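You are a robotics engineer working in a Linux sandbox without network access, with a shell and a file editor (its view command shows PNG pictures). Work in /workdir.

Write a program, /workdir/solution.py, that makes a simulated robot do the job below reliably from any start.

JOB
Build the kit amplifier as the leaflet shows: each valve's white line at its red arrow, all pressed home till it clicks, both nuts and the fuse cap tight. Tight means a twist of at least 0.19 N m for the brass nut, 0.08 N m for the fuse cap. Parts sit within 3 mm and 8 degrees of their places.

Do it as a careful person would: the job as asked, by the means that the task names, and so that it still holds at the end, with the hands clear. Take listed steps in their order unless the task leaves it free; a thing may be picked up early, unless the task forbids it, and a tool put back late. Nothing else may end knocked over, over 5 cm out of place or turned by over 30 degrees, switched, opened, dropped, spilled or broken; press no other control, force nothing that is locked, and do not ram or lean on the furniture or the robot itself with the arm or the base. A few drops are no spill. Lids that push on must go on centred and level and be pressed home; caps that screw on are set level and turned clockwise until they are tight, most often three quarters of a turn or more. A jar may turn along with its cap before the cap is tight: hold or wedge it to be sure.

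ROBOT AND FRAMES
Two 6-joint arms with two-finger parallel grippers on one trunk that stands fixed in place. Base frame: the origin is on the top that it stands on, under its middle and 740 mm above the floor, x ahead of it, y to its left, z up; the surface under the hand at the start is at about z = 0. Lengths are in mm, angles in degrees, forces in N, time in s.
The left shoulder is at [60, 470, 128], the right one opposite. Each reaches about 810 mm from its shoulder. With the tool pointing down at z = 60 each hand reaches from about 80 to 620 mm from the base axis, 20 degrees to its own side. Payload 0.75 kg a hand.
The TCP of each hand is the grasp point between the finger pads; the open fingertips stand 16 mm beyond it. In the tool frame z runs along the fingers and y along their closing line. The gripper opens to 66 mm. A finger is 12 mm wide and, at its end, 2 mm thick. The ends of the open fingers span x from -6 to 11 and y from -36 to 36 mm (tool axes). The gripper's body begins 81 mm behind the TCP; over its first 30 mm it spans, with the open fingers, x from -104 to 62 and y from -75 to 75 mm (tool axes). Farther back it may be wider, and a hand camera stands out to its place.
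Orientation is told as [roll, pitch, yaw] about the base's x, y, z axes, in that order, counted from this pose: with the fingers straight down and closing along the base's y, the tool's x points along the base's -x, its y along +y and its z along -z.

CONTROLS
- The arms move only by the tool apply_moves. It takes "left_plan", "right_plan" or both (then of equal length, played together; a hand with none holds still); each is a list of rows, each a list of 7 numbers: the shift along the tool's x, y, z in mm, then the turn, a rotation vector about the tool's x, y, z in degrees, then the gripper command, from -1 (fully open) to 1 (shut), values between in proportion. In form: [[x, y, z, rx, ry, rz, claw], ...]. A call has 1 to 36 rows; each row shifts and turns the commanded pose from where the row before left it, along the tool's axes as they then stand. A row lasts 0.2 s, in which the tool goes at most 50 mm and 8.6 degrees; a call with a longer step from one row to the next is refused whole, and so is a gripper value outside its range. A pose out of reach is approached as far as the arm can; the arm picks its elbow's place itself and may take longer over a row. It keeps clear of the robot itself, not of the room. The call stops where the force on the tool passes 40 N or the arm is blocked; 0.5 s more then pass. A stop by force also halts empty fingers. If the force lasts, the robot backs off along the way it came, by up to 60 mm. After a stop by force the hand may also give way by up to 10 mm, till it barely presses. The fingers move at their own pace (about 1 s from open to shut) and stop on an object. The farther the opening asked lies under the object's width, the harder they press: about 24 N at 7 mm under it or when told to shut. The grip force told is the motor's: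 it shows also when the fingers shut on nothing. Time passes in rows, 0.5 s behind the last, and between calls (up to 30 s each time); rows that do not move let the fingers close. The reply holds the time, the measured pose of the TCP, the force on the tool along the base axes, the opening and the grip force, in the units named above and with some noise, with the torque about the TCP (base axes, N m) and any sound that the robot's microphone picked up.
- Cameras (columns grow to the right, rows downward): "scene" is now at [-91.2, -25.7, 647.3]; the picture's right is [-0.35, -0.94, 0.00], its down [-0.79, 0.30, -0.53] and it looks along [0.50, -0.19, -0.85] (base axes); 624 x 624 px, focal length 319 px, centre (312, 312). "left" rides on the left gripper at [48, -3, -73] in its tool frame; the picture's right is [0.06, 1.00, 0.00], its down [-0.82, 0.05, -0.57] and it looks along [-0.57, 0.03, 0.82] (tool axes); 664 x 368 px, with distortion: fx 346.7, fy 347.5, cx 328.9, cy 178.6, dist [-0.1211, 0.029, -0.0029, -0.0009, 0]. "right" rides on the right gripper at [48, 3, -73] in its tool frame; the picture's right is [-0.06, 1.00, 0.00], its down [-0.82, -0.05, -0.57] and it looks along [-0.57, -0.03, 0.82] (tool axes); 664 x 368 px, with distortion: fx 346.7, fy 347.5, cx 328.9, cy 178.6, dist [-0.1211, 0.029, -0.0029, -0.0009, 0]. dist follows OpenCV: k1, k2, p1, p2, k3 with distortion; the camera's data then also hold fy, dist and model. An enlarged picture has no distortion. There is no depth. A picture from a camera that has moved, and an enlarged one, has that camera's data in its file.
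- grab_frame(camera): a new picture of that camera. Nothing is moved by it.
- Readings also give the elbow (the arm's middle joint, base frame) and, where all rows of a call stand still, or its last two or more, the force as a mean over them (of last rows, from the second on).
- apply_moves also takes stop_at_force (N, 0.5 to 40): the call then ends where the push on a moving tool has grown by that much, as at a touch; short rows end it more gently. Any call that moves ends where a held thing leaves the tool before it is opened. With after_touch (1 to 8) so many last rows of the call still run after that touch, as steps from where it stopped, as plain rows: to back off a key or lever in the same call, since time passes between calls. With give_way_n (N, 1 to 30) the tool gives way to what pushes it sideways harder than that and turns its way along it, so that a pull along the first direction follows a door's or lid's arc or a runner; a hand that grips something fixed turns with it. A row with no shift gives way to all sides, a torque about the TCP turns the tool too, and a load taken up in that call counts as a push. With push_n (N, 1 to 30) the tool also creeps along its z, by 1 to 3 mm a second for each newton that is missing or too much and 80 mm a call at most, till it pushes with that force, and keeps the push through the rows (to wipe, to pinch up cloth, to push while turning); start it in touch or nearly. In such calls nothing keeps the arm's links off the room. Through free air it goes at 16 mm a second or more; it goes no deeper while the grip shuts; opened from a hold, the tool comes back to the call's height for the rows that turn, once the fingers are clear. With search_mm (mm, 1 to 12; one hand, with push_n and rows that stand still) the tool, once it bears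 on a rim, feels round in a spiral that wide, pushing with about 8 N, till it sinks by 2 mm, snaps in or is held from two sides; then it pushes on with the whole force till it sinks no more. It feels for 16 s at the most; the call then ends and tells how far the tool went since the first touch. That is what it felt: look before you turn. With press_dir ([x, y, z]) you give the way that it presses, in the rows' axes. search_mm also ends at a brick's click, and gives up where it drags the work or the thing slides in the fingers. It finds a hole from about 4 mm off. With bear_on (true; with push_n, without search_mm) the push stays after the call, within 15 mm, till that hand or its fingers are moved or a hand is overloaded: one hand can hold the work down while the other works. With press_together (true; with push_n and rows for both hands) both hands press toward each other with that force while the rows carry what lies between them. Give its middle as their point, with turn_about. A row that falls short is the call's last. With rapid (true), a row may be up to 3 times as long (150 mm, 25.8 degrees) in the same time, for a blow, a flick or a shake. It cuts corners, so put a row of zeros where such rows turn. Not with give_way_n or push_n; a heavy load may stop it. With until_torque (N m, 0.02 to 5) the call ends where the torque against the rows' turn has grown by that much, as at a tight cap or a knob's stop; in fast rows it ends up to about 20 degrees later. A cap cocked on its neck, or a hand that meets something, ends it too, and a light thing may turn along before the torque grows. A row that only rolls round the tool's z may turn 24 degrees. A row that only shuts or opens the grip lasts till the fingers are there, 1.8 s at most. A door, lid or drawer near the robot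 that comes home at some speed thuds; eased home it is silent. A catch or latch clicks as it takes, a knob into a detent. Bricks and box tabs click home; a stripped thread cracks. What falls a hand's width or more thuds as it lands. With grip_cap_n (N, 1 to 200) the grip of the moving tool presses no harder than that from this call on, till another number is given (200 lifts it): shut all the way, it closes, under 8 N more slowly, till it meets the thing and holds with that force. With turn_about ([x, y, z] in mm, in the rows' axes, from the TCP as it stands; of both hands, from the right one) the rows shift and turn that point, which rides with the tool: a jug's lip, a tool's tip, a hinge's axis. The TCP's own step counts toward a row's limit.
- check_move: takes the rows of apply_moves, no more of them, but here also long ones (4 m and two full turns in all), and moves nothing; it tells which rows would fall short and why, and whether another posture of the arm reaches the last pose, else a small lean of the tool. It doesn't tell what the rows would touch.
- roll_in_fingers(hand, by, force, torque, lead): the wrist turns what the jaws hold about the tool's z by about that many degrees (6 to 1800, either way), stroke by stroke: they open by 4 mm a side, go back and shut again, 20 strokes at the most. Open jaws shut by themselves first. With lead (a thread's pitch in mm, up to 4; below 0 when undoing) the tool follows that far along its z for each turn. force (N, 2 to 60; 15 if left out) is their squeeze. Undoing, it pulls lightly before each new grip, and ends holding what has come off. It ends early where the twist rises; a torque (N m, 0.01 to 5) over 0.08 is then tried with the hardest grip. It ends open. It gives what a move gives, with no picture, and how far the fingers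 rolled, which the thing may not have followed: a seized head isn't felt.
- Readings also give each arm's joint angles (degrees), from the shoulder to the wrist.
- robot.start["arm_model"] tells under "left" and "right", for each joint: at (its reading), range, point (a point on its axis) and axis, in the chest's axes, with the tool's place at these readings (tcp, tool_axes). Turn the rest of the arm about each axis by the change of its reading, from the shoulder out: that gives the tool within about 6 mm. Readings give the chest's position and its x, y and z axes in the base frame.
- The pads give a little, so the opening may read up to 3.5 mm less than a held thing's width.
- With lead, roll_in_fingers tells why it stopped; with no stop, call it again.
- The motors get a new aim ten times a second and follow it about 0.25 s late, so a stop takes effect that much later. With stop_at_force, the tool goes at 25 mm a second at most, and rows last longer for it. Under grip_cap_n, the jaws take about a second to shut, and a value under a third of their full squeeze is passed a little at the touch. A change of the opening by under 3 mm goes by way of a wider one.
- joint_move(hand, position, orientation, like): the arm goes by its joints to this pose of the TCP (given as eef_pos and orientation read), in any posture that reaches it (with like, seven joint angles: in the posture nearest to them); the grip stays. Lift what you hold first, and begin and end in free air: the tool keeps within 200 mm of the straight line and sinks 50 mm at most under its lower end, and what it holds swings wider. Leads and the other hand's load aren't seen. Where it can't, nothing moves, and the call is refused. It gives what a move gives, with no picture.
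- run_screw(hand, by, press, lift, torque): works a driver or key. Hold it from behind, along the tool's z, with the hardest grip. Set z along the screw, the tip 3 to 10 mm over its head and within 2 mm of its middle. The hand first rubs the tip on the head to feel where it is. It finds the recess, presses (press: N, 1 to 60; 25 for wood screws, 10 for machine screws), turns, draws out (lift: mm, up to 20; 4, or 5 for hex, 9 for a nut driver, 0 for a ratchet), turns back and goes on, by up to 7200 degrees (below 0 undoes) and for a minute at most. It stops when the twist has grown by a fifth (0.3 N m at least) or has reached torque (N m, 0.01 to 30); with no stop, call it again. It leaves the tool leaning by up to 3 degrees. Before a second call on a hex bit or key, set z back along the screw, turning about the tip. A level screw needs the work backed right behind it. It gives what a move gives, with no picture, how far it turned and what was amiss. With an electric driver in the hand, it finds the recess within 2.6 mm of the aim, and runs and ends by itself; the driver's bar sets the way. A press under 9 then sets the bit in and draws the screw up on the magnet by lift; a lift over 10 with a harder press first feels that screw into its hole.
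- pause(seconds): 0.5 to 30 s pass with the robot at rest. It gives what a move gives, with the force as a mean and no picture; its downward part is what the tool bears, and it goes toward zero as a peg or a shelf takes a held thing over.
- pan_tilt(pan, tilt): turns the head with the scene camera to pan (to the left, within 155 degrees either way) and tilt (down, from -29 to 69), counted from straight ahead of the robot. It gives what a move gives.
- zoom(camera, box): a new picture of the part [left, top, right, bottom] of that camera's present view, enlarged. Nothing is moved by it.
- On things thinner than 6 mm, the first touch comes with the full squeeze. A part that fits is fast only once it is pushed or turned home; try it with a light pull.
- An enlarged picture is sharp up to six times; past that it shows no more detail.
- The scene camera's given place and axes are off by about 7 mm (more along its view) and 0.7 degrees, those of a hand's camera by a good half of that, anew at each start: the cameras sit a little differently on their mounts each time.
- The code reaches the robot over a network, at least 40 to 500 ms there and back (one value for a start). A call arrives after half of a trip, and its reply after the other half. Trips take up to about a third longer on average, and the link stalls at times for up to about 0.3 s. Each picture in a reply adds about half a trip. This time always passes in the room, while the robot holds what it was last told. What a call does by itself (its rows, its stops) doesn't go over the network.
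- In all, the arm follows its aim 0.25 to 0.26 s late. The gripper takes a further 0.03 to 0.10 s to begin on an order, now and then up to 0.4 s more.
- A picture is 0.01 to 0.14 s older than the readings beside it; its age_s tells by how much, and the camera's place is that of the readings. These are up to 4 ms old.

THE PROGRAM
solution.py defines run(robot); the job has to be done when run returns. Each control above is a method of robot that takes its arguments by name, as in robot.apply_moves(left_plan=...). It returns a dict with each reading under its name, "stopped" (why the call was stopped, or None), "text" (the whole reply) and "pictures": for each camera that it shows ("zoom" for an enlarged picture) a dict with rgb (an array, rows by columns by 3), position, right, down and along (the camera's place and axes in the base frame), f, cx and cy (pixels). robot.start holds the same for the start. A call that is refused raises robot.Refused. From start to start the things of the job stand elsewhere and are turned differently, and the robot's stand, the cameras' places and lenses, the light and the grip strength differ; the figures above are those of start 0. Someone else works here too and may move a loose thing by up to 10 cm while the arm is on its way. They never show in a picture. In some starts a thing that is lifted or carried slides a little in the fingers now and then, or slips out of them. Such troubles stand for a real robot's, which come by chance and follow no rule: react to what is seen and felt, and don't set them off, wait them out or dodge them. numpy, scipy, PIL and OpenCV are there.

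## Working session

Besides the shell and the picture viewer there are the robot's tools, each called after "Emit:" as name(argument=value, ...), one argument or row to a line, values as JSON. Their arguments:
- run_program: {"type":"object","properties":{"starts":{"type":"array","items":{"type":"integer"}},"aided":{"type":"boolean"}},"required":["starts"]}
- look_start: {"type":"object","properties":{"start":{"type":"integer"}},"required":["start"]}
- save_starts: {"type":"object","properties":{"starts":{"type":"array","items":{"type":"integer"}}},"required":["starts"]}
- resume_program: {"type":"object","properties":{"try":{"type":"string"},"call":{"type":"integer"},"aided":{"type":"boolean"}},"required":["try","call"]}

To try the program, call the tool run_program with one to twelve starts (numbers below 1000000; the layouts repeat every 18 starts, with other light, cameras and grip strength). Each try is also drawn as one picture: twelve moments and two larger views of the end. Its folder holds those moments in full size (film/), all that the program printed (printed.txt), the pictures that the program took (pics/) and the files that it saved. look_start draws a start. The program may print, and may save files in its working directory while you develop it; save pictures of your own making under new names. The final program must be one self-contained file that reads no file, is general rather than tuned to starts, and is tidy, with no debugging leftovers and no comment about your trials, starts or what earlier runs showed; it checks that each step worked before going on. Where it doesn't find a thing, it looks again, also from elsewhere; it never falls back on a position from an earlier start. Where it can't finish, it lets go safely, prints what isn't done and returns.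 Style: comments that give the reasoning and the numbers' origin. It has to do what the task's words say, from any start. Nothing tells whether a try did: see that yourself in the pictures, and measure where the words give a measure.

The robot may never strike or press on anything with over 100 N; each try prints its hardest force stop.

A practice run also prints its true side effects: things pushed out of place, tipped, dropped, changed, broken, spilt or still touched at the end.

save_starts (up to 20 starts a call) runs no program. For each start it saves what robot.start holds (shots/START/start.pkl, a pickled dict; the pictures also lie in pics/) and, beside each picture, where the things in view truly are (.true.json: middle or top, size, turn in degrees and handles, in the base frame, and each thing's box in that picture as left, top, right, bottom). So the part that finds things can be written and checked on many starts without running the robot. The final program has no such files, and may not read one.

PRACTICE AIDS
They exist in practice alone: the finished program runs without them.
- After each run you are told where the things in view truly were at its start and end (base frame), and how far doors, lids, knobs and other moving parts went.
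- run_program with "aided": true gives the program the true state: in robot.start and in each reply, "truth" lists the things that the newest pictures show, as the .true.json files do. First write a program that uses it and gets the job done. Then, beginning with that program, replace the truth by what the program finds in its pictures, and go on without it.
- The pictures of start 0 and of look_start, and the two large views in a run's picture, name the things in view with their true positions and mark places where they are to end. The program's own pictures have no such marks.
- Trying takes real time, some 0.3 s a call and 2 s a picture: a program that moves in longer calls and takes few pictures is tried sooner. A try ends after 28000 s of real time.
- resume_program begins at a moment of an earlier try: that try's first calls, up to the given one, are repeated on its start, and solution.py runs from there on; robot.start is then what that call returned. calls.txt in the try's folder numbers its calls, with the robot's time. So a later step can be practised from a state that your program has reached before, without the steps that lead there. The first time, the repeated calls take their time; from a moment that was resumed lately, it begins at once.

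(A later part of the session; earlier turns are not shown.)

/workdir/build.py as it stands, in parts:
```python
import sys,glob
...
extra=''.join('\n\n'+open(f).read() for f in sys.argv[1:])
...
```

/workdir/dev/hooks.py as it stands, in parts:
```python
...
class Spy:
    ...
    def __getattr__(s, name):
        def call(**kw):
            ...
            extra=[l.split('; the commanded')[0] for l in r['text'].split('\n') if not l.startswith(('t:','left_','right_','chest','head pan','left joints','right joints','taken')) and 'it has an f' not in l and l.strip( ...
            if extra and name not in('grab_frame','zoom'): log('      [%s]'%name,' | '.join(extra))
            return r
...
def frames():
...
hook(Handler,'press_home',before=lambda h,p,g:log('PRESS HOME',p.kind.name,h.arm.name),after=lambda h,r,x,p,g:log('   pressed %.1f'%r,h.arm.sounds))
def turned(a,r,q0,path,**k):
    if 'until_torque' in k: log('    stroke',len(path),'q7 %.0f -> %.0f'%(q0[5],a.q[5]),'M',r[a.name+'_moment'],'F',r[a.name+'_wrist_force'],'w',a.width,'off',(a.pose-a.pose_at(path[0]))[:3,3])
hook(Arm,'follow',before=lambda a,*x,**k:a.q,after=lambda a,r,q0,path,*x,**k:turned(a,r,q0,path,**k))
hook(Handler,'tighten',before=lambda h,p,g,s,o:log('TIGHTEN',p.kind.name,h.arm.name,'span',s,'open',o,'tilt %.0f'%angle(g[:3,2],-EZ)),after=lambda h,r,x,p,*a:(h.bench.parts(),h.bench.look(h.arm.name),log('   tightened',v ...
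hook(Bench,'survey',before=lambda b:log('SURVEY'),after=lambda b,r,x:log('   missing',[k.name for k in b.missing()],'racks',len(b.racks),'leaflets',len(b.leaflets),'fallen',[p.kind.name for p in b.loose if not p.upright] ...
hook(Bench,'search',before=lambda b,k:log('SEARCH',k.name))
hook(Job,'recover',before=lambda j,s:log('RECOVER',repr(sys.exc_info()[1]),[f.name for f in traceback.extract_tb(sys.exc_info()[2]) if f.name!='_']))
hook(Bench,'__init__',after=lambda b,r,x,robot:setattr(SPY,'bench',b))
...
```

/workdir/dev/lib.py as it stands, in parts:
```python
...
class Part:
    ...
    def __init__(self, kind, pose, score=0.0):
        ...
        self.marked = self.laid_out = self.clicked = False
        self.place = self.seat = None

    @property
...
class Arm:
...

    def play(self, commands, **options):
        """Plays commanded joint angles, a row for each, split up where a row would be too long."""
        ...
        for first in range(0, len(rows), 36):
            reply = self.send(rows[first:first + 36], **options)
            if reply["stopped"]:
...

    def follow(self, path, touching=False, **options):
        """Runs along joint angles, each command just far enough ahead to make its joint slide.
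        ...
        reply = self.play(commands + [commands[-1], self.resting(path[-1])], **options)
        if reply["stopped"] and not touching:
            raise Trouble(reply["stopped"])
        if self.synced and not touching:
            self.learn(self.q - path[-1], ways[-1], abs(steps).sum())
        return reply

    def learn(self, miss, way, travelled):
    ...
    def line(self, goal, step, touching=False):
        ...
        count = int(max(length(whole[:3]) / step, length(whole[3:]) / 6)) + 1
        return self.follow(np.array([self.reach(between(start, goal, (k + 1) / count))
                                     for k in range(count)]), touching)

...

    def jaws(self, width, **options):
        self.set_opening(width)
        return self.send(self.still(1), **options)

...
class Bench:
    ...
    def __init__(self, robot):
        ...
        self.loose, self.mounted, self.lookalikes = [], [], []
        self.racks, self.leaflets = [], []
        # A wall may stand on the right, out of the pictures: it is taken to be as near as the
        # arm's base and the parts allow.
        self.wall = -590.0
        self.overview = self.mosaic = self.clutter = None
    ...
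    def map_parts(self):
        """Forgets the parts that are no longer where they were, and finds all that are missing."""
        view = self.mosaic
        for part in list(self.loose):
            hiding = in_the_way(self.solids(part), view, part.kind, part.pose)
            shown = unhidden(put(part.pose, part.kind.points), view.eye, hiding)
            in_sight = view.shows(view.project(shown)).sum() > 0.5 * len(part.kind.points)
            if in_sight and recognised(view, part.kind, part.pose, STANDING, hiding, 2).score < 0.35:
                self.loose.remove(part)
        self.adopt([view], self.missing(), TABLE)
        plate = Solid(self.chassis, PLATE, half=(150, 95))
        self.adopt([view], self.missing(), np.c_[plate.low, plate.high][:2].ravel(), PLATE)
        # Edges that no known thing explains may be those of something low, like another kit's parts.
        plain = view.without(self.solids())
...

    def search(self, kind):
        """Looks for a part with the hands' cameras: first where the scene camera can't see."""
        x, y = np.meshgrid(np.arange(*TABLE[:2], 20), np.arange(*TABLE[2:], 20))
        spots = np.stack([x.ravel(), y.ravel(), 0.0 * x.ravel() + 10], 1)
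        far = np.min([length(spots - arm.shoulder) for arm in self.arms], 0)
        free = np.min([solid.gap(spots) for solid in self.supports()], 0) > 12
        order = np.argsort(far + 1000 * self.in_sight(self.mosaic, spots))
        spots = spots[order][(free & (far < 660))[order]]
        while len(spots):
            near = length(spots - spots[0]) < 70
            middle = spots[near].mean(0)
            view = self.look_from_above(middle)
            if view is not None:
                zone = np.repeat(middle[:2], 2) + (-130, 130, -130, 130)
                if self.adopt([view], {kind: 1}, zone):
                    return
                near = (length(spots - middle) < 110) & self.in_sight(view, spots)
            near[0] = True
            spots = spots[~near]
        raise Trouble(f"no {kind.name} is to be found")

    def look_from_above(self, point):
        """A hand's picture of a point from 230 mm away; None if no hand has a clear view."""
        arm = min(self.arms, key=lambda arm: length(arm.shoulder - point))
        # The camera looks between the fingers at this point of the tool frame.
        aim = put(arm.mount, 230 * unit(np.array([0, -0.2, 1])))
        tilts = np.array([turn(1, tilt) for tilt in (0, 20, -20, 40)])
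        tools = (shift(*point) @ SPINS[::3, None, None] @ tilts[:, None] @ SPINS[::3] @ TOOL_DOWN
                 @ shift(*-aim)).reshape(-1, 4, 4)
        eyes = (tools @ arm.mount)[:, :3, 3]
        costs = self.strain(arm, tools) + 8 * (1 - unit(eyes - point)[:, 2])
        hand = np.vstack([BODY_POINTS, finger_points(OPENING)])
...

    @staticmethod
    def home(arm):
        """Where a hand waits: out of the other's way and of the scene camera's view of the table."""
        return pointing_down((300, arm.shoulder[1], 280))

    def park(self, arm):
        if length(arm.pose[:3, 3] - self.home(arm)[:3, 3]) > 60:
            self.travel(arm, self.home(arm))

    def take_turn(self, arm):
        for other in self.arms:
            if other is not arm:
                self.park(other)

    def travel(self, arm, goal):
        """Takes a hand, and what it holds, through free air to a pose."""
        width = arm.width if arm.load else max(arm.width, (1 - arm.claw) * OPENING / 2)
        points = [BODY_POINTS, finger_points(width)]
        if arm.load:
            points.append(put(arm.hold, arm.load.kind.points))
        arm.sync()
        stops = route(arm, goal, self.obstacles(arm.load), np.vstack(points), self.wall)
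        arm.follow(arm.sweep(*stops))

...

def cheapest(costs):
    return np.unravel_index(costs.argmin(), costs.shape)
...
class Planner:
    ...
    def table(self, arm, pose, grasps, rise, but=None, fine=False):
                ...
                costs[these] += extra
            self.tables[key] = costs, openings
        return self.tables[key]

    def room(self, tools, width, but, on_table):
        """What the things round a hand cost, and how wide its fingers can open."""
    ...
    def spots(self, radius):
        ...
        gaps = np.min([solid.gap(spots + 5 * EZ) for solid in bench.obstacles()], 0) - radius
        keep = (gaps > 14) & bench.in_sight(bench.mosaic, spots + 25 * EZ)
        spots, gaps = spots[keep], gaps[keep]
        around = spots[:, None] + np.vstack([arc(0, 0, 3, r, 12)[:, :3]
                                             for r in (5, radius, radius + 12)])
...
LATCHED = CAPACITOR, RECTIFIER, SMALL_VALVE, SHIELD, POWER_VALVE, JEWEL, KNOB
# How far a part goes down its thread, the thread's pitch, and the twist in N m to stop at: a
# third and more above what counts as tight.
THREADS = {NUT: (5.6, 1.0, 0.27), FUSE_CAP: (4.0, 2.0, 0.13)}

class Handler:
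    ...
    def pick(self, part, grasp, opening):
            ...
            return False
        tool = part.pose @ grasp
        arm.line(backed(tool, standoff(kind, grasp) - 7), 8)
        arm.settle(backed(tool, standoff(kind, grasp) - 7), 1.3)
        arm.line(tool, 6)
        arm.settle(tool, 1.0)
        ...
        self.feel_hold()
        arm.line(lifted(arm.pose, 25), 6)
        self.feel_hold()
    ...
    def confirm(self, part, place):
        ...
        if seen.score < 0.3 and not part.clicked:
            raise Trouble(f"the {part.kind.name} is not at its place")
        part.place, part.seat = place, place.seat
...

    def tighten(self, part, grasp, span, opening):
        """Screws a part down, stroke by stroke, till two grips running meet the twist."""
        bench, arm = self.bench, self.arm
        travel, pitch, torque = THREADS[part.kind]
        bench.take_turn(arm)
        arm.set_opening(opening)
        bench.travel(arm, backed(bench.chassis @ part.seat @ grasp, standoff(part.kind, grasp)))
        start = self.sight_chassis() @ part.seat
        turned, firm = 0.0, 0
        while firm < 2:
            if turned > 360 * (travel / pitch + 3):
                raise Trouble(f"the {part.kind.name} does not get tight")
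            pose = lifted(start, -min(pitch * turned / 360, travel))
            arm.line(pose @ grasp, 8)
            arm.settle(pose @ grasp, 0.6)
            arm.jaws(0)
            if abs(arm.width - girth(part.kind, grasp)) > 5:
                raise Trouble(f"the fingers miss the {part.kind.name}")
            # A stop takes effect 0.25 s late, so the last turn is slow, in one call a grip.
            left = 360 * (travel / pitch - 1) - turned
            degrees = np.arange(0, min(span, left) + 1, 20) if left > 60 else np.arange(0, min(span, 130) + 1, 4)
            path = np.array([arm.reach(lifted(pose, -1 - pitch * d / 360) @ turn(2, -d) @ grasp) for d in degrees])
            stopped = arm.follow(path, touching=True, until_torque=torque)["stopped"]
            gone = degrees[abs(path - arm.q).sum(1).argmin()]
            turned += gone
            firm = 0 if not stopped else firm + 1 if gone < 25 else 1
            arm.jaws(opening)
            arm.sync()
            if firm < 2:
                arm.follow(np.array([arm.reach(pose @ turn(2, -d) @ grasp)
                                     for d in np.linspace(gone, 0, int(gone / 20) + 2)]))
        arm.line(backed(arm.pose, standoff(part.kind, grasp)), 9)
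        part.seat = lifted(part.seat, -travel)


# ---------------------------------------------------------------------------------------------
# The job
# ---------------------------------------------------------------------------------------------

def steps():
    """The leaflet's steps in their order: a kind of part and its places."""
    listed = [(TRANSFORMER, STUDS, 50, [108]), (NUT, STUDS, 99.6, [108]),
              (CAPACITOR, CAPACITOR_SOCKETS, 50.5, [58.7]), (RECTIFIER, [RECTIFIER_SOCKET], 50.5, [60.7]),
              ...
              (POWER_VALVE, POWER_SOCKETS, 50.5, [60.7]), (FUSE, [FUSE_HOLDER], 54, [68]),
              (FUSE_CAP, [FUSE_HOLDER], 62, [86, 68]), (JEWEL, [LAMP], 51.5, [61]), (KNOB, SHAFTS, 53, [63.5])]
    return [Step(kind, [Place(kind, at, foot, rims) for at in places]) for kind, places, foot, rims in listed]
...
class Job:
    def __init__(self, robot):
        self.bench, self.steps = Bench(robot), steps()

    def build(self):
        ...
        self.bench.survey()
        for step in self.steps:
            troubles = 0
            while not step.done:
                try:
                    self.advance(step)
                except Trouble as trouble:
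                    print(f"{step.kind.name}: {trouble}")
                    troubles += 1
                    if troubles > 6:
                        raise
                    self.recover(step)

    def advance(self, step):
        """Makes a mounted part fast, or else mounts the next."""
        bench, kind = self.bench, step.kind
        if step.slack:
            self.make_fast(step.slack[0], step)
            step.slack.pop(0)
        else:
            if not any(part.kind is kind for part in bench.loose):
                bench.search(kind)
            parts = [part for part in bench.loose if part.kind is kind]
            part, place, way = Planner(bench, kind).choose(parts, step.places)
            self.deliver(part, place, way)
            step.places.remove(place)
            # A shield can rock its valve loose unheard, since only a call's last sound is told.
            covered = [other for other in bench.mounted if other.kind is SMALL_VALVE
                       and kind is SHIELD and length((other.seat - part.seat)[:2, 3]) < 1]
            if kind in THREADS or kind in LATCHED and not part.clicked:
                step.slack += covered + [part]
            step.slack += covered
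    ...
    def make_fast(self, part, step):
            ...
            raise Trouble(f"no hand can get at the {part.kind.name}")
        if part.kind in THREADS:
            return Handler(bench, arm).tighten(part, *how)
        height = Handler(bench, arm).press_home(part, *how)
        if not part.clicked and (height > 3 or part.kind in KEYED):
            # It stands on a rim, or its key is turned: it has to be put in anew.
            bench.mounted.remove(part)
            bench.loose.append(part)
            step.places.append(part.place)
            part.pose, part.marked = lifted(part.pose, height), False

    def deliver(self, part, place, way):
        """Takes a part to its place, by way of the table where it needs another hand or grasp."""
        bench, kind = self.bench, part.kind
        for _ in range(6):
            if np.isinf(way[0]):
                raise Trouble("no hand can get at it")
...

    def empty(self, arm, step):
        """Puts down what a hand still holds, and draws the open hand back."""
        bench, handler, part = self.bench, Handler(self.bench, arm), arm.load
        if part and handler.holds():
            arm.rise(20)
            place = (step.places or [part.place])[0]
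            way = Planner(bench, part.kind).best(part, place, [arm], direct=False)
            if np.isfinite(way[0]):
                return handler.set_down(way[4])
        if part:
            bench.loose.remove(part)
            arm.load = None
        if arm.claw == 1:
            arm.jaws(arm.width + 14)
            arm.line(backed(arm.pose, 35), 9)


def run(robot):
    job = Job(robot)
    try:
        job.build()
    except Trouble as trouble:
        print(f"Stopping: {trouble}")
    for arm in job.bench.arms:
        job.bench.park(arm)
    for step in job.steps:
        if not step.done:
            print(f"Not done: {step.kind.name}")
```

```bash
cd /workdir && cat > tmp/c1.py <<'E'
exec(open('/workdir/tmp/ed.py').read())
span(A,'    def follow(self, path','        if reply["stopped"] and not touching','''    def leading(self, path):
        """Commands for a run of joint angles, each just far enough ahead to make its joint slide."""
        ways = np.tanh(np.diff([self.q, *path], axis=0) / 0.06)
        return [self.resting(q) + (slack(q)[1] - self.extra[:, 1]) * way for q, way in zip(path, ways)]

    def permits(self, *poses):
        """Whether the robot would go through some poses; it keeps well off its own body."""
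        path = [*map(self.solve, poses)]
        if any(q is None for q in path):
            return False
        self.sync()
        commands = self.leading([*np.linspace(self.q, path[0], 8)[1:], *path[1:]])
        goals = [self.command] + [links(self.shoulder, q)[-1] for q in commands]
        rows = [[*map(float, untwist(inverse(a) @ b)), self.claw] for a, b in zip(goals, goals[1:])]
        return "short" not in self.robot.check_move(**{self.name + "_plan": rows})["text"]

    def follow(self, path, touching=False):
        """Runs along joint angles. The lead is taken back at the end, or the joints would creep on."""
        steps, commands = np.diff([self.q, *path], axis=0), self.leading(path)
        reply = self.play(commands + [commands[-1], self.resting(path[-1])])
''')
sub(A,'self.learn(self.q - path[-1], ways[-1], abs(steps).sum())\n        return reply\n','''self.learn(self.q - path[-1], np.tanh(steps[-1] / 0.06), abs(steps).sum())

    def wind(self, command):
        """Turns the hand clockwise to a command; returns the torque against that, in N m."""
        reply = self.play([command])
        if reply["stopped"]:
            raise Trouble(reply["stopped"])
        return -self.pose[:3, 2] @ reply[self.name + "_moment"]
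''')
sub(A,'def play(self, commands, **options):','def play(self, commands):')
sub(A,'reply = self.send(rows[first:first + 36], **options)','reply = self.send(rows[first:first + 36])')
sub(A,'        return self.follow(np.array([self.reach(between(start, goal, (k + 1) / count))\n                                     for k in range(count)]), touching)',
      '        self.follow([self.reach(between(start, goal, (k + 1) / count)) for k in range(count)], touching)')
sub(A,'''    def jaws(self, width, **options):
        self.set_opening(width)
        return self.send(self.still(1), **options)''','''    def jaws(self, width):
        self.set_opening(width)
        self.send(self.still(1))''')
sub(FI,'        self.place = self.seat = None\n','        self.place, self.seat, self.turned = None, None, 0.0\n')

sub(H,'''# How far a part goes down its thread, the thread's pitch, and the twist in N m to stop at: a
# third and more above what counts as tight.
THREADS = {NUT: (5.6, 1.0, 0.27), FUSE_CAP: (4.0, 2.0, 0.13)}''','''# The degrees that a part turns till it bears, its thread's pitch, and what counts as tight in N m.
THREADS = {NUT: (2160, 1.0, 0.19), FUSE_CAP: (720, 1.5, 0.08)}''')
span(H,'    def tighten(self',None,'''    def tighten(self, part, grasp, span, opening):
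        """Screws a part down, stroke by stroke. Returns False if it isn't there to be gripped.

        The torque reads to 0.02 N m, so the aim is three times that above what counts as tight.
        """
        def tool(degrees, distance=0.0):
            return backed(chassis @ part.seat @ turn(2, -degrees) @ grasp, distance)

        bench, arm, chassis = self.bench, self.arm, self.bench.chassis
        (needed, pitch, tight), clear = THREADS[part.kind], standoff(part.kind, grasp)
        first, best, limit = 0.0, 0.0, max(part.turned, needed) + 360
        bench.take_turn(arm)
        arm.set_opening(opening)
        bench.travel(arm, tool(0, clear))
        # The wrist's own friction shows in its torque: that is felt in free air first.
        friction = np.mean([*map(arm.wind, arm.leading([arm.reach(tool(d, clear)) for d in range(3, 18, 3)]))])
        while True:
            chassis = self.sight_chassis()
            arm.line(tool(first), 8)
            arm.settle(tool(first), 0.7)
            arm.jaws(0)
            if abs(arm.width - girth(part.kind, grasp)) > 5:
                return False
            gone, most = self.stroke(part, grasp, span - first, friction + tight + 0.06)
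            part.turned, best = part.turned + gone, max(best, most - friction)
            part.seat = lifted(part.place.seat, -pitch * min(part.turned, needed) / 360)
            arm.jaws(opening)
            arm.line(backed(arm.pose, clear), 9)
            if best > tight + 0.06 or part.turned > limit:
                break
            # The nut has eight flats: the next grip meets it just as this one did.
            last, first = first + gone, (first + gone) % 45 * (span > 80)
            arm.follow([arm.reach(tool(d, clear)) for d in np.linspace(last, first, int(gone / 22.5) + 3)])
        if best < tight + 0.02:
            raise Trouble(f"the {part.kind.name} does not get tight")
        return True

    def stroke(self, part, grasp, span, torque):
        """Turns a gripped part clockwise, pressing lightly, till the wrist bears a torque; returns
        the degrees gone and the most that it bore.

        On a part that is tight the pads slip and roll off it, dragging the chassis along. So the
        torque is read after each step, and the steps are short where it may be about to rise.
        """
        arm, near = self.arm, THREADS[part.kind][0] - 200 - part.turned
        about = lifted(arm.pose @ inverse(grasp), -1.5)
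        degrees = [d for d in np.arange(7.5, span + 1, 7.5) if d % 45 == 0 or d > min(near, span - 7.5)]
        commands, most = arm.leading([arm.reach(about @ turn(2, -d) @ grasp) for d in degrees]), 0.0
        for gone, command in zip(degrees, commands):
            most = max(most, arm.wind(command))
            if most > torque or length((arm.pose @ inverse(grasp) - about)[:2, 3]) > 3.5:
                break
        return gone, most
''')
sub(H,'''        tool = part.pose @ grasp
        arm.line(backed''','''        tool = part.pose @ grasp
        if not arm.permits(tool, lift_off(arm, tool)):
            return False
        arm.line(backed''')
sub(H,'arm.line(lifted(arm.pose, 25), 6)','arm.line(lift_off(arm, arm.pose), 6)')

sub(PL,'def cheapest(costs):','''def lift_off(arm, tool):
    """Where a hand goes with a part just gripped: up, and outward if it is beside the arm's base."""
    outward = (tool[:3, 3] - arm.shoulder) * (1, 1, 0)
    return shift(*12 * unit(outward) * (length(outward) < 165)) @ lifted(tool, 25)


def cheapest(costs):''')
sub(PL,'''            self.tables[key] = costs, openings
''','''            self.spare_base(arm, tools, standoff(self.kind, grasps), costs)
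            self.tables[key] = costs, openings
''')
sub(PL,'    def room(self, tools','''    @staticmethod
    def spare_base(arm, tools, standoffs, costs):
        """Adds to the costs what the robot's guard round the arm's base forbids.

        It counts the fingers as wide open, and is a drum to within 12 mm (so check_move tells).
        Grasps that come nearer than that are put to check_move, till the four best are known.
        """
        guard = Solid(shift(arm.shoulder[0] + 8, arm.shoulder[1]), 83, 108)
        fingers = np.vstack([*map(corners, hand_pieces(OPENING)[:2])])
        placed = fingers @ np.swapaxes(tools[..., :3, :3], -1, -2) + tools[..., None, :3, 3]
        gaps = guard.gap(placed.reshape(-1, 3)).reshape(placed.shape[:-1]).min(-1)
        costs += np.where(gaps < -12, np.inf, (np.maximum(20 - gaps, 0) / 12) ** 2)
        known = 0
        for k in np.argsort(costs, None)[:np.isfinite(costs).sum() * (gaps.min() < 15)]:
            k = np.unravel_index(k, costs.shape)
            before = backed(tools[k], standoffs[k])
            if gaps[k] > 15 or known < 4 and arm.permits(lifted(before, 60), lifted(before, 30), before,
                                                         tools[k], lift_off(arm, tools[k])):
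                known += 1
            else:
                costs[k] = np.inf

    def room(self, tools''')
sub(PL,'''        keep = (gaps > 14) & bench.in_sight(bench.mosaic, spots + 25 * EZ)
''','''        keep = (gaps > 14) & bench.in_sight(bench.mosaic, spots + 25 * EZ)
        keep &= np.all([length((spots - arm.shoulder)[:, :2]) > 210 for arm in bench.arms], 0)
''')

# the bench
sub(B,'''        self.racks, self.leaflets = [], []
''','''        self.racks, self.leaflets = [], []
        # For each kind of part that a hand has lost, where that happened.
        self.lost = {}
''')
span(B,'        for part in list(self.loose):\n            hiding','        # Edges that no known','''        self.loose, self.lookalikes = ([part for part in parts if not gone(part)]
                                       for parts in (self.loose, self.lookalikes))
        self.adopt([view], self.missing(), TABLE)
        plate = Solid(self.chassis, PLATE, half=(150, 95))
        self.adopt([view], {kind: 1 for kind in self.missing() if kind in self.lost},
                   np.c_[plate.low, plate.high][:2].ravel(), PLATE)
''')
sub(B,'''finds all that are missing."""
        view = self.mosaic
''','''finds all that are missing."""
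        def gone(part):
            hiding = in_the_way(self.solids(part), view, part.kind, part.pose)
            shown = unhidden(put(part.pose, part.kind.points), view.eye, hiding)
            return (view.shows(view.project(shown)).sum() > 0.5 * len(part.kind.points)
                    and recognised(view, part.kind, part.pose, STANDING, hiding, 2).score < 0.35)

        view = self.mosaic
''')
span(B,'    def search(self, kind)','    def look_from_above','''    def search(self, kind):
        """Looks for a part with the hands' cameras: first where the scene camera can't see, and
        near where it was lost. Failing that, what was turned down before gets another look."""
        x, y = np.meshgrid(np.arange(*TABLE[:2], 20), np.arange(*TABLE[2:], 20))
        spots = np.stack([x.ravel(), y.ravel(), 0.0 * x.ravel() + 14], 1)
        if kind in self.lost:
            spots[Solid(self.chassis, PLATE, half=(150, 95)).gap(spots) < 0, 2] += PLATE
        far = np.min([length(spots - arm.shoulder) for arm in self.arms], 0)
        free = np.min([solid.gap(spots) for solid in self.supports()], 0) > 12
        costs = (3 * length(spots - self.lost[kind]) if kind in self.lost else far)
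        order = np.argsort(costs + 600 * self.in_sight(self.mosaic, spots))
        spots = spots[order][(free & (far < 660))[order]]
        while len(spots):
            level = spots[:, 2] == spots[0, 2]
            near = level & (length(spots - spots[0]) < 70)
            middle = spots[near].mean(0)
            view = self.look_from_above(middle)
            if view is not None:
                zone = np.repeat(middle[:2], 2) + (-130, 130, -130, 130)
                if self.adopt([view], {kind: 1}, zone, middle[2] - 14):
                    return
                near = level & (length(spots - middle) < 110) & self.in_sight(view, spots)
            near[0] = True
            spots = spots[~near]
        doubted = [part for part in self.lookalikes if part.kind is kind]
        if not doubted:
            raise Trouble(f"no {kind.name} is to be found")
        self.lookalikes.remove(doubted[0])
        self.loose.append(doubted[0])

''')

# the job
sub(J,'(NUT, STUDS, 99.6, [108])','(NUT, STUDS, 99.8, [108])')
sub(J,'(FUSE_CAP, [FUSE_HOLDER], 62, [86, 68])','(FUSE_CAP, [FUSE_HOLDER], 63, [86, 68])')
span(J,'        for step in self.steps:\n            troubles','    def advance','''        for step in self.steps:
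            troubles, upset = 0, False
            while not step.done:
                try:
                    if upset:
                        self.recover(step)
                    upset = False
                    self.advance(step)
                except self.mishaps as trouble:
                    print(f"{step.kind.name}: {trouble}")
                    troubles, upset = troubles + 1, True
                    if troubles > 7:
                        return

    def withdraw(self):
        """Leaves both hands empty and out of the way, and tells what isn't done."""
        left = [step for step in self.steps if not step.done]
        for arm in self.bench.arms:
            for _ in range(3):
                try:
                    if left:
                        self.empty(arm, left[0])
                    self.bench.park(arm)
                    break
                except self.mishaps as trouble:
                    print(f"{arm.name} hand: {trouble}")
        for step in left:
            print(f"Not done: {step.kind.name}")

''')
sub(J,'''self.bench, self.steps = Bench(robot), steps()
''','''self.bench, self.steps, self.mishaps = Bench(robot), steps(), (Trouble, robot.Refused)
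''')
sub(J,'''            self.make_fast(step.slack[0], step)
            step.slack.pop(0)
''','''            self.make_fast(step.slack[0], step)
''')
span(J,'        if part.kind in THREADS:\n            return Handler','    def deliver','''        if part.kind in THREADS:
            height, seated = 0.0, Handler(bench, arm).tighten(part, *how)
        else:
            height = Handler(bench, arm).press_home(part, *how)
            seated = part.clicked or height < 3 and part.kind not in KEYED
        step.slack.pop(0)
        if not seated:
            # It is gone, stands on a rim, or its key is turned: it has to be put in anew.
            bench.mounted.remove(part)
            bench.loose.append(Part(part.kind, lifted(part.pose, height)))
            bench.lost[part.kind] = part.centre
            step.places.append(part.place)
            raise Trouble(f"the {part.kind.name} is not seated")

''')
span(J,'    def empty(self',None,'''    def empty(self, arm, step):
        """Puts down what a hand still holds, and draws the open hand back."""
        bench, handler, part = self.bench, Handler(self.bench, arm), arm.load
        if part and handler.holds():
            arm.rise(20)
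            way = Planner(bench, part.kind).best(part, step.places[0], [arm], direct=False)
            if np.isfinite(way[0]):
                return handler.set_down(way[4])
            # With nowhere to take it, it is at least lowered till it bears on something.
            for _ in range(2):
                arm.press(4, 25)
        if part:
            bench.loose.remove(part)
            bench.lost[part.kind], arm.load = handler.held[:3, 3], None
        if arm.claw == 1:
            arm.jaws(arm.width + 14)
            arm.line(backed(arm.pose, 35), 9)


def run(robot):
    job = Job(robot)
    try:
        job.build()
    except job.mishaps as trouble:
        print(f"Stopping: {trouble}")
    job.withdraw()
''')
sub(H,'''            raise Trouble(f"the {part.kind.name} is not at its place")''','''            bench.lost[part.kind] = part.centre
            raise Trouble(f"the {part.kind.name} is not at its place")''')
E
python3 tmp/c1.py && python3 - <<'E'
import re
s=open('/workdir/dev/hooks.py').read()
a=s.index('def turned(a'); b=s.index("hook(Handler,'tighten'")
s=s[:a]+'''WINDS=[]
hook(Arm,'wind',after=lambda a,r,x,c:WINDS.append(r))
def stroked(h,r,x,p,g,span,tq):
    log('    stroke from %d gone %d aim %.2f'%(p.turned,r[0],tq),'w %.1f->%.1f'%(x[1],h.arm.width),'g',h.arm.reply[h.arm.name+'_gripper_force'],'drift',(h.arm.pose@inverse(g)-x[0])[:3,3],' '.join('%d'%round(100*w) for w in WINDS)); WINDS.clear()
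hook(Handler,'stroke',before=lambda h,p,g,*a:(h.arm.pose@inverse(g),h.arm.width),after=stroked)
hook(Arm,'permits',after=lambda a,r,x,*p:None if r and len(p)==2 else log('    permits',r,'r %.0f z %.0f lean %.0f'%(length((p[-2][:3,3]-a.shoulder)[:2]),p[-2][2,3],angle(p[-2][:3,2],-EZ))))
'''+s[b:]
s=s.replace("if extra and name not in('grab_frame','zoom'):","if extra and name not in('grab_frame','zoom') and 'every row' not in extra[0]:")
s=s.replace("hook(Job,'recover',before=lambda j,s:log('RECOVER',repr(sys.exc_info()[1]),[f.name for f in traceback.extract_tb(sys.exc_info()[2]) if f.name!='_']))",
"hook(Job,'recover',before=lambda j,s:log('RECOVER'))\ndef _tr(self,*a):\n    log('TROUBLE',*a,[f.f_code.co_name for f in frames() if f.f_code.co_name!='_'][:5])\nTrouble.__init__=_tr")
open('/workdir/dev/hooks.py','w').write(s)
E
echo "ONLY={9:[0,1],10:[4,5,7,8],12:[7,8,9],11:[7,8]}" > dev/only.py; python3 build.py dev/hooks.py dev/only.py && python3 -m pyflakes dev/lib.py 2>/dev/null; grep -n "jaws(\|follow(" src/*.py | grep -v "def " | wc -l; cat tmp/p1.py | head -40
```

```text
13
import sys; sys.path[:0]=['dev','tmp']
from data import *
np.set_printoptions(precision=0)
F=pickle.load(open('tmp/furn.pkl','rb'))
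class R: start=pickle.load(open('shots/0/start.pkl','rb'))
def mkbench(n):
    S,v,ov=views_of(n); b=Bench(R); b.calibration.free_chassis(S['chassis']); b.mosaic=v; b.overview=ov; b.racks=list(zip(RACKS,F[n]['R'])); b.leaflets=F[n]['L']
    b.loose=[Part(KINDS[k_],p,s) for k_,p,s in pickle.load(open('tmp/parts%d.pkl'%n,'rb'))]
    if n==29: [p for p in b.loose if p.kind is FUSE_CAP][0].pose=shift(135,-575)
    b.wall=min([-590]+[p.centre[1]-95 for p in b.loose]); b.adopt=lambda *a: None; L=list(b.loose); b.map_parts(); b.loose=L
    for a in b.arms: a.q=a.solve(b.home(a)); a.width=66
    return b
def goto(b,a,T):
    pts=[BODY_POINTS,finger_points(a.width)]+([put(a.hold,a.load.kind.points)] if a.load else [])
    try: a.q=route(a,T,b.obstacles(a.load),np.vstack(pts),b.wall)[-1]
    except Trouble as e: a.q=a.solve(T) if a.solve(T) is not None else a.q; return '!'+str(e)
    return ''
tl=lambda T: round(angle(T[:3,2],-EZ))
if __name__=='__main__':
  rng=np.random.default_rng(0)
  for n in map(int,sys.argv[1:]):
    b=mkbench(n); t0=time.time(); out=[]; relays=0
    for kind,places in [(s.kind,s.places) for s in steps()]:
        while places:
            pl=Planner(b,kind); parts=[p for p in b.loose if p.kind is kind]
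            part,place,way=pl.choose(parts,places); places.remove(place); txt=''; tot=way[0]
            for hop in range(5):
                if np.isinf(way[0]): txt+=' STUCK'; break
                _,a,G,op,_=way; T=part.pose@G
                for o in b.arms:
                    if o is not a and length(o.pose[:3,3]-b.home(o)[:3,3])>60: txt+=goto(b,o,b.home(o))
                a.width=op; txt+=goto(b,a,backed(T,standoff(kind,G)))+' %s^%d/%d'%(a.name[0],tl(T),(op-girth(kind,G))/2)
                if kind in KEYED and not part.marked: y=turn(2,rng.uniform(0,360)); part.pose=part.pose@y; G=inverse(y)@G; part.marked=True
                a.load,a.hold,a.width=part,inverse(G),girth(kind,G); a.q=a.reach(lifted(T,25)); pl=Planner(b,kind); way=pl.best(part,place,[a])
                if np.isinf(way[0]): txt+=' STUCK2'; a.load=None; break
                spot=way[4]
                if spot is None:
                    c=pl.at_place(a,place,(SPINS@G)[None],part)[0][0]; k=0 if kind in KEYED else c.argmin(); T=b.chassis@place.seat@SPINS[k]@G
                    txt+=goto(b,a,lifted(T,place.rims[0]+10))+' in %d c%.1f'%(tl(T),c[k]); a.load=None; a.q=a.reach(backed(T,standoff(kind,G))); break
                T=spot@G; txt+=goto(b,a,lifted(T,15))+' v%d@%d,%d'%(tl(T),*spot[:2,3]); part.pose=spot; part.laid_out=not part.upright; a.load=None; a.q=a.reach(backed(T,standoff(kind,G))); relays+=1
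```

```bash
cd /workdir && python3 build.py dev/hooks.py && python3 -c "
import sys; sys.path[:0]=['dev']
import lib"
```

```text
(no output)
```

Emit:
run_program(
  starts=[45,46,47,48],
  aided=true,
)

```text
start 45: the program ran to its end; ended at 448 s after 300 calls; force stops 1, the hardest at 40 N; side effects: none; picture: runs/020_start45/film.png
truly, at the start (base frame, mm): amplifier chassis middle [310.0, -70.0, 54.0], turned -90.0 degrees; output transformer middle [37.0, 200.0, 22.0], turned -52.0 degrees; output transformer middle [170.0, -100.0, 22.0], turned -1.0 degrees; fuse middle [310.0, -421.0, 20.0], turned -90.0 degrees; brass nut middle [81.0, -3.0, 7.0], turned -164.0 degrees; brass nut middle [374.0, 163.0, 7.0], turned 66.0 degrees; plug-in capacitor middle [460.0, 50.0, 29.0], turned -106.0 degrees; plug-in capacitor middle [457.0, -164.0, 29.0], turned -48.0 degrees; rectifier valve middle [528.0, -367.0, 51.0], turned 146.0 degrees; small valve middle [310.0, -289.0, 37.0], turned -110.0 degrees; small valve middle [310.0, -355.0, 37.0], turned -60.0 degrees; valve shield middle [455.0, -286.0, 24.0], turned 53.0 degrees; valve shield middle [422.0, -504.0, 24.0], turned 82.0 degrees; power valve middle [357.0, -277.0, 48.0], turned 129.0 degrees; power valve middle [473.0, -471.0, 48.0], turned -9.0 degrees; fuse cap middle [197.0, -424.0, 15.0], turned 117.0 degrees
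truly, at the end (base frame, mm): amplifier chassis middle [310.0, -70.0, 54.0], turned -90.0 degrees; output transformer middle [368.0, 43.0, 72.0], turned -157.0 degrees; output transformer middle [368.0, -182.0, 72.0], turned -53.0 degrees; fuse middle [310.0, -421.0, 20.0], turned -90.0 degrees; brass nut middle [81.0, -3.0, 7.0], turned -164.0 degrees; brass nut middle [368.0, 43.0, 107.0], turned 155.0 degrees; plug-in capacitor middle [460.0, 50.0, 29.0], turned -106.0 degrees; plug-in capacitor middle [457.0, -164.0, 29.0], turned -48.0 degrees; rectifier valve middle [528.0, -367.0, 51.0], turned 146.0 degrees; small valve middle [310.0, -289.0, 37.0], turned -110.0 degrees; small valve middle [310.0, -355.0, 37.0], turned -60.0 degrees; valve shield middle [455.0, -286.0, 24.0], turned 53.0 degrees; valve shield middle [422.0, -504.0, 24.0], turned 82.0 degrees; power valve middle [357.0, -277.0, 48.0], turned 129.0 degrees; power valve middle [473.0, -471.0, 48.0], turned -9.0 degrees; fuse cap middle [197.0, -424.0, 15.0], turned 117.0 degrees
transformer: stopped in row 8 (right hand): the held thing left the tool; the commanded pose is now the measured one
transformer: stopped in row 3 (right hand): the force on the tool passed its limit at 40 N (the readings are from after the stop); the commanded pose is now the measured one
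brass nut: the chassis is not where it was seen
brass nut: the chassis is not where it was seen
brass nut: the chassis is not where it was seen
brass nut: the chassis is not where it was seen
brass nut: the chassis is not where it was seen
brass nut: the chassis is not where it was seen
brass nut: the chassis is not where it was seen
brass nut: the chassis is not where it was seen
Not done: brass nut
Not done: capacitor
Not done: rectifier valve
Not done: small valve
Not done: valve shield
Not done: power valve
Not done: fuse
Not done: fuse cap
Not done: lamp lens
Not done: pointer knob
real 1031 cpu 121 sim 448 calls 300

start 46: the program ran to its end; ended at 499 s after 269 calls; force stops 0; side effects: none; picture: runs/020_start46/film.png
truly, at the start (base frame, mm): amplifier chassis middle [285.0, -74.0, 54.0], turned -99.0 degrees; output transformer middle [370.0, 245.0, 22.0], turned 110.0 degrees; output transformer middle [298.0, 392.0, 22.0], turned 79.0 degrees; brass nut middle [113.0, 119.0, 7.0], turned -152.0 degrees; brass nut middle [4.0, 167.0, 7.0], turned 58.0 degrees; plug-in capacitor middle [203.0, 267.0, 29.0], turned -124.0 degrees; plug-in capacitor middle [509.0, 138.0, 29.0], turned 14.0 degrees; rectifier valve middle [345.0, -355.0, 57.0], turned -75.0 degrees; small valve middle [260.0, -289.0, 37.0], turned -110.0 degrees; small valve middle [105.0, -238.0, 29.0], turned -79.0 degrees; valve shield middle [89.0, -360.0, 24.0], turned -140.0 degrees; valve shield middle [298.0, -480.0, 24.0], turned -113.0 degrees; power valve middle [410.0, -309.0, 48.0], turned -6.0 degrees; power valve middle [457.0, -437.0, 48.0], turned 33.0 degrees; fuse cap middle [178.0, -389.0, 15.0], turned 78.0 degrees; pointer knob middle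 [395.0, 162.0, 10.0], turned 22.0 degrees
truly, at the end (base frame, mm): amplifier chassis middle [285.0, -74.0, 54.0], turned -99.0 degrees; output transformer middle [325.0, -194.0, 72.0], turned 168.0 degrees; output transformer middle [360.0, 29.0, 72.0], turned -29.0 degrees; brass nut middle [113.0, 119.0, 7.0], turned -152.0 degrees; brass nut middle [360.0, 29.0, 107.0], turned -43.0 degrees; plug-in capacitor middle [203.0, 267.0, 29.0], turned -124.0 degrees; plug-in capacitor middle [509.0, 138.0, 29.0], turned 14.0 degrees; rectifier valve middle [345.0, -355.0, 57.0], turned -75.0 degrees; small valve middle [260.0, -289.0, 37.0], turned -110.0 degrees; small valve middle [105.0, -238.0, 29.0], turned -79.0 degrees; valve shield middle [89.0, -360.0, 24.0], turned -140.0 degrees; valve shield middle [298.0, -480.0, 24.0], turned -113.0 degrees; power valve middle [410.0, -309.0, 48.0], turned -6.0 degrees; power valve middle [457.0, -437.0, 48.0], turned 33.0 degrees; fuse cap middle [178.0, -389.0, 15.0], turned 78.0 degrees; pointer knob middle [395.0, 162.0, 10.0], turned 22.0 degrees
brass nut: the chassis is not where it was seen
brass nut: the chassis is not where it was seen
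brass nut: the chassis is not where it was seen
brass nut: the chassis is not where it was seen
brass nut: the chassis is not where it was seen
brass nut: the chassis is not where it was seen
brass nut: the chassis is not where it was seen
brass nut: the chassis is not where it was seen
Not done: brass nut
Not done: capacitor
Not done: rectifier valve
Not done: small valve
Not done: valve shield
Not done: power valve
Not done: fuse
Not done: fuse cap
Not done: lamp lens
Not done: pointer knob
real 1092 cpu 87 sim 498 calls 269

start 47: the program ran to its end; ended at 2039 s after 1298 calls; force stops 0; side effects: none; picture: runs/020_start47/film.png
truly, at the start (base frame, mm): amplifier chassis middle [211.0, -126.0, 54.0], turned 86.0 degrees; output transformer middle [409.0, 33.0, 22.0], turned -64.0 degrees; output transformer middle [393.0, 125.0, 22.0], turned -128.0 degrees; fuse middle [310.0, -471.0, 20.0], turned -90.0 degrees; brass nut middle [70.0, 78.0, 7.0], turned 91.0 degrees; brass nut middle [118.0, 84.0, 7.0], turned 149.0 degrees; plug-in capacitor middle [113.0, 230.0, 29.0], turned 74.0 degrees; plug-in capacitor middle [334.0, 303.0, 29.0], turned 43.0 degrees; rectifier valve middle [395.0, -405.0, 57.0], turned -75.0 degrees; small valve middle [253.0, -333.0, 29.0], turned 68.0 degrees; small valve middle [349.0, -447.0, 10.0], turned -161.0 degrees; valve shield middle [366.0, -200.0, 24.0], turned -133.0 degrees; valve shield middle [433.0, -238.0, 24.0], turned -70.0 degrees; power valve middle [395.0, -339.0, 53.0], turned -65.0 degrees; power valve middle [565.0, -407.0, 48.0], turned -93.0 degrees; fuse cap middle [135.0, -575.0, 15.0], turned 28.0 degrees
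truly, at the end (base frame, mm): amplifier chassis middle [211.0, -126.0, 54.0], turned 86.0 degrees; output transformer middle [145.0, -234.0, 72.0], turned -9.0 degrees; output transformer middle [162.0, -9.0, 72.0], turned 148.0 degrees; fuse middle [288.0, -16.0, 70.0], turned 66.0 degrees; brass nut middle [145.0, -234.0, 100.0], turned 125.0 degrees; brass nut middle [162.0, -9.0, 100.0], turned 81.0 degrees; plug-in capacitor middle [146.0, -174.0, 80.0], turned -135.0 degrees; plug-in capacitor middle [153.0, -68.0, 80.0], turned 13.0 degrees; rectifier valve middle [155.0, -121.0, 102.0], turned 86.0 degrees; small valve middle [222.0, -91.0, 80.0], turned 88.0 degrees; small valve middle [216.0, -161.0, 80.0], turned 89.0 degrees; valve shield middle [222.0, -91.0, 74.0], turned 12.0 degrees; valve shield middle [216.0, -161.0, 74.0], turned -75.0 degrees; power valve middle [216.0, -226.0, 99.0], turned 85.0 degrees; power valve middle [231.0, -27.0, 99.0], turned 86.0 degrees; fuse cap middle [135.0, -575.0, 15.0], turned 28.0 degrees
transformer: the transformer is not where it was seen
small valve: the small valve does not go home
fuse cap: the fuse cap is not where it was seen
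fuse cap: the fuse cap is not where it was seen
fuse cap: no hand can get at it
fuse cap: no hand can get at it
fuse cap: no hand can get at it
fuse cap: no hand can get at it
fuse cap: no hand can get at it
fuse cap: no hand can get at it
Not done: fuse cap
Not done: lamp lens
Not done: pointer knob
real 5071 cpu 214 sim 1980 calls 1298

start 48: the program ran to its end; ended at 995 s after 523 calls; force stops 0; side effects: ak capacitor1 is still touched; picture: runs/020_start48/film.png
truly, at the start (base frame, mm): amplifier chassis middle [219.0, -170.0, 54.0], turned -178.0 degrees; output transformer middle [406.0, 74.0, 22.0], turned -143.0 degrees; output transformer middle [332.0, 302.0, 22.0], turned -27.0 degrees; brass nut middle [193.0, 79.0, 7.0], turned 59.0 degrees; brass nut middle [91.0, 201.0, 7.0], turned -21.0 degrees; plug-in capacitor middle [387.0, -31.0, 29.0], turned 77.0 degrees; plug-in capacitor middle [108.0, 252.0, 29.0], turned -77.0 degrees; rectifier valve middle [483.0, -382.0, 18.0], turned -71.0 degrees; small valve middle [416.0, -252.0, 29.0], turned -166.0 degrees; small valve middle [310.0, -405.0, 37.0], turned -60.0 degrees; valve shield middle [320.0, 9.0, 24.0], turned -107.0 degrees; valve shield middle [179.0, -354.0, 24.0], turned 52.0 degrees; power valve middle [493.0, -330.0, 15.0], turned -92.0 degrees; power valve middle [435.0, -478.0, 48.0], turned -117.0 degrees; fuse cap middle [179.0, -445.0, 15.0], turned 178.0 degrees; pointer knob middle [399.0, 258.0, 10.0], turned -166.0 degrees
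truly, at the end (base frame, mm): amplifier chassis middle [219.0, -169.0, 54.0], turned -178.0 degrees; output transformer middle [108.0, -231.0, 72.0], turned -111.0 degrees; output transformer middle [334.0, -223.0, 72.0], turned 123.0 degrees; fuse middle [310.0, -471.0, 20.0], turned -90.0 degrees; brass nut middle [334.0, -223.0, 100.0], turned 146.0 degrees; brass nut middle [108.0, -232.0, 100.0], turned -29.0 degrees; plug-in capacitor middle [274.0, -230.0, 81.0], turned -151.0 degrees; plug-in capacitor middle [108.0, 258.0, 251.0], turned -78.0 degrees; rectifier valve middle [483.0, -382.0, 18.0], turned -71.0 degrees; small valve middle [416.0, -252.0, 29.0], turned -166.0 degrees; small valve middle [310.0, -405.0, 37.0], turned -60.0 degrees; valve shield middle [320.0, 9.0, 24.0], turned -107.0 degrees; valve shield middle [179.0, -354.0, 24.0], turned 52.0 degrees; power valve middle [493.0, -330.0, 15.0], turned -92.0 degrees; power valve middle [435.0, -478.0, 48.0], turned -117.0 degrees; fuse cap middle [179.0, -445.0, 15.0], turned 178.0 degrees
capacitor: no clear way
capacitor: no clear way
capacitor: no clear way
capacitor: no clear way
capacitor: no clear way
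capacitor: no clear way
capacitor: no clear way
capacitor: no clear way
left hand: no clear way
left hand: no clear way
left hand: no clear way
Not done: capacitor
Not done: rectifier valve
Not done: small valve
Not done: valve shield
Not done: power valve
Not done: fuse
Not done: fuse cap
Not done: lamp lens
Not done: pointer knob
real 2365 cpu 111 sim 993 calls 523
```

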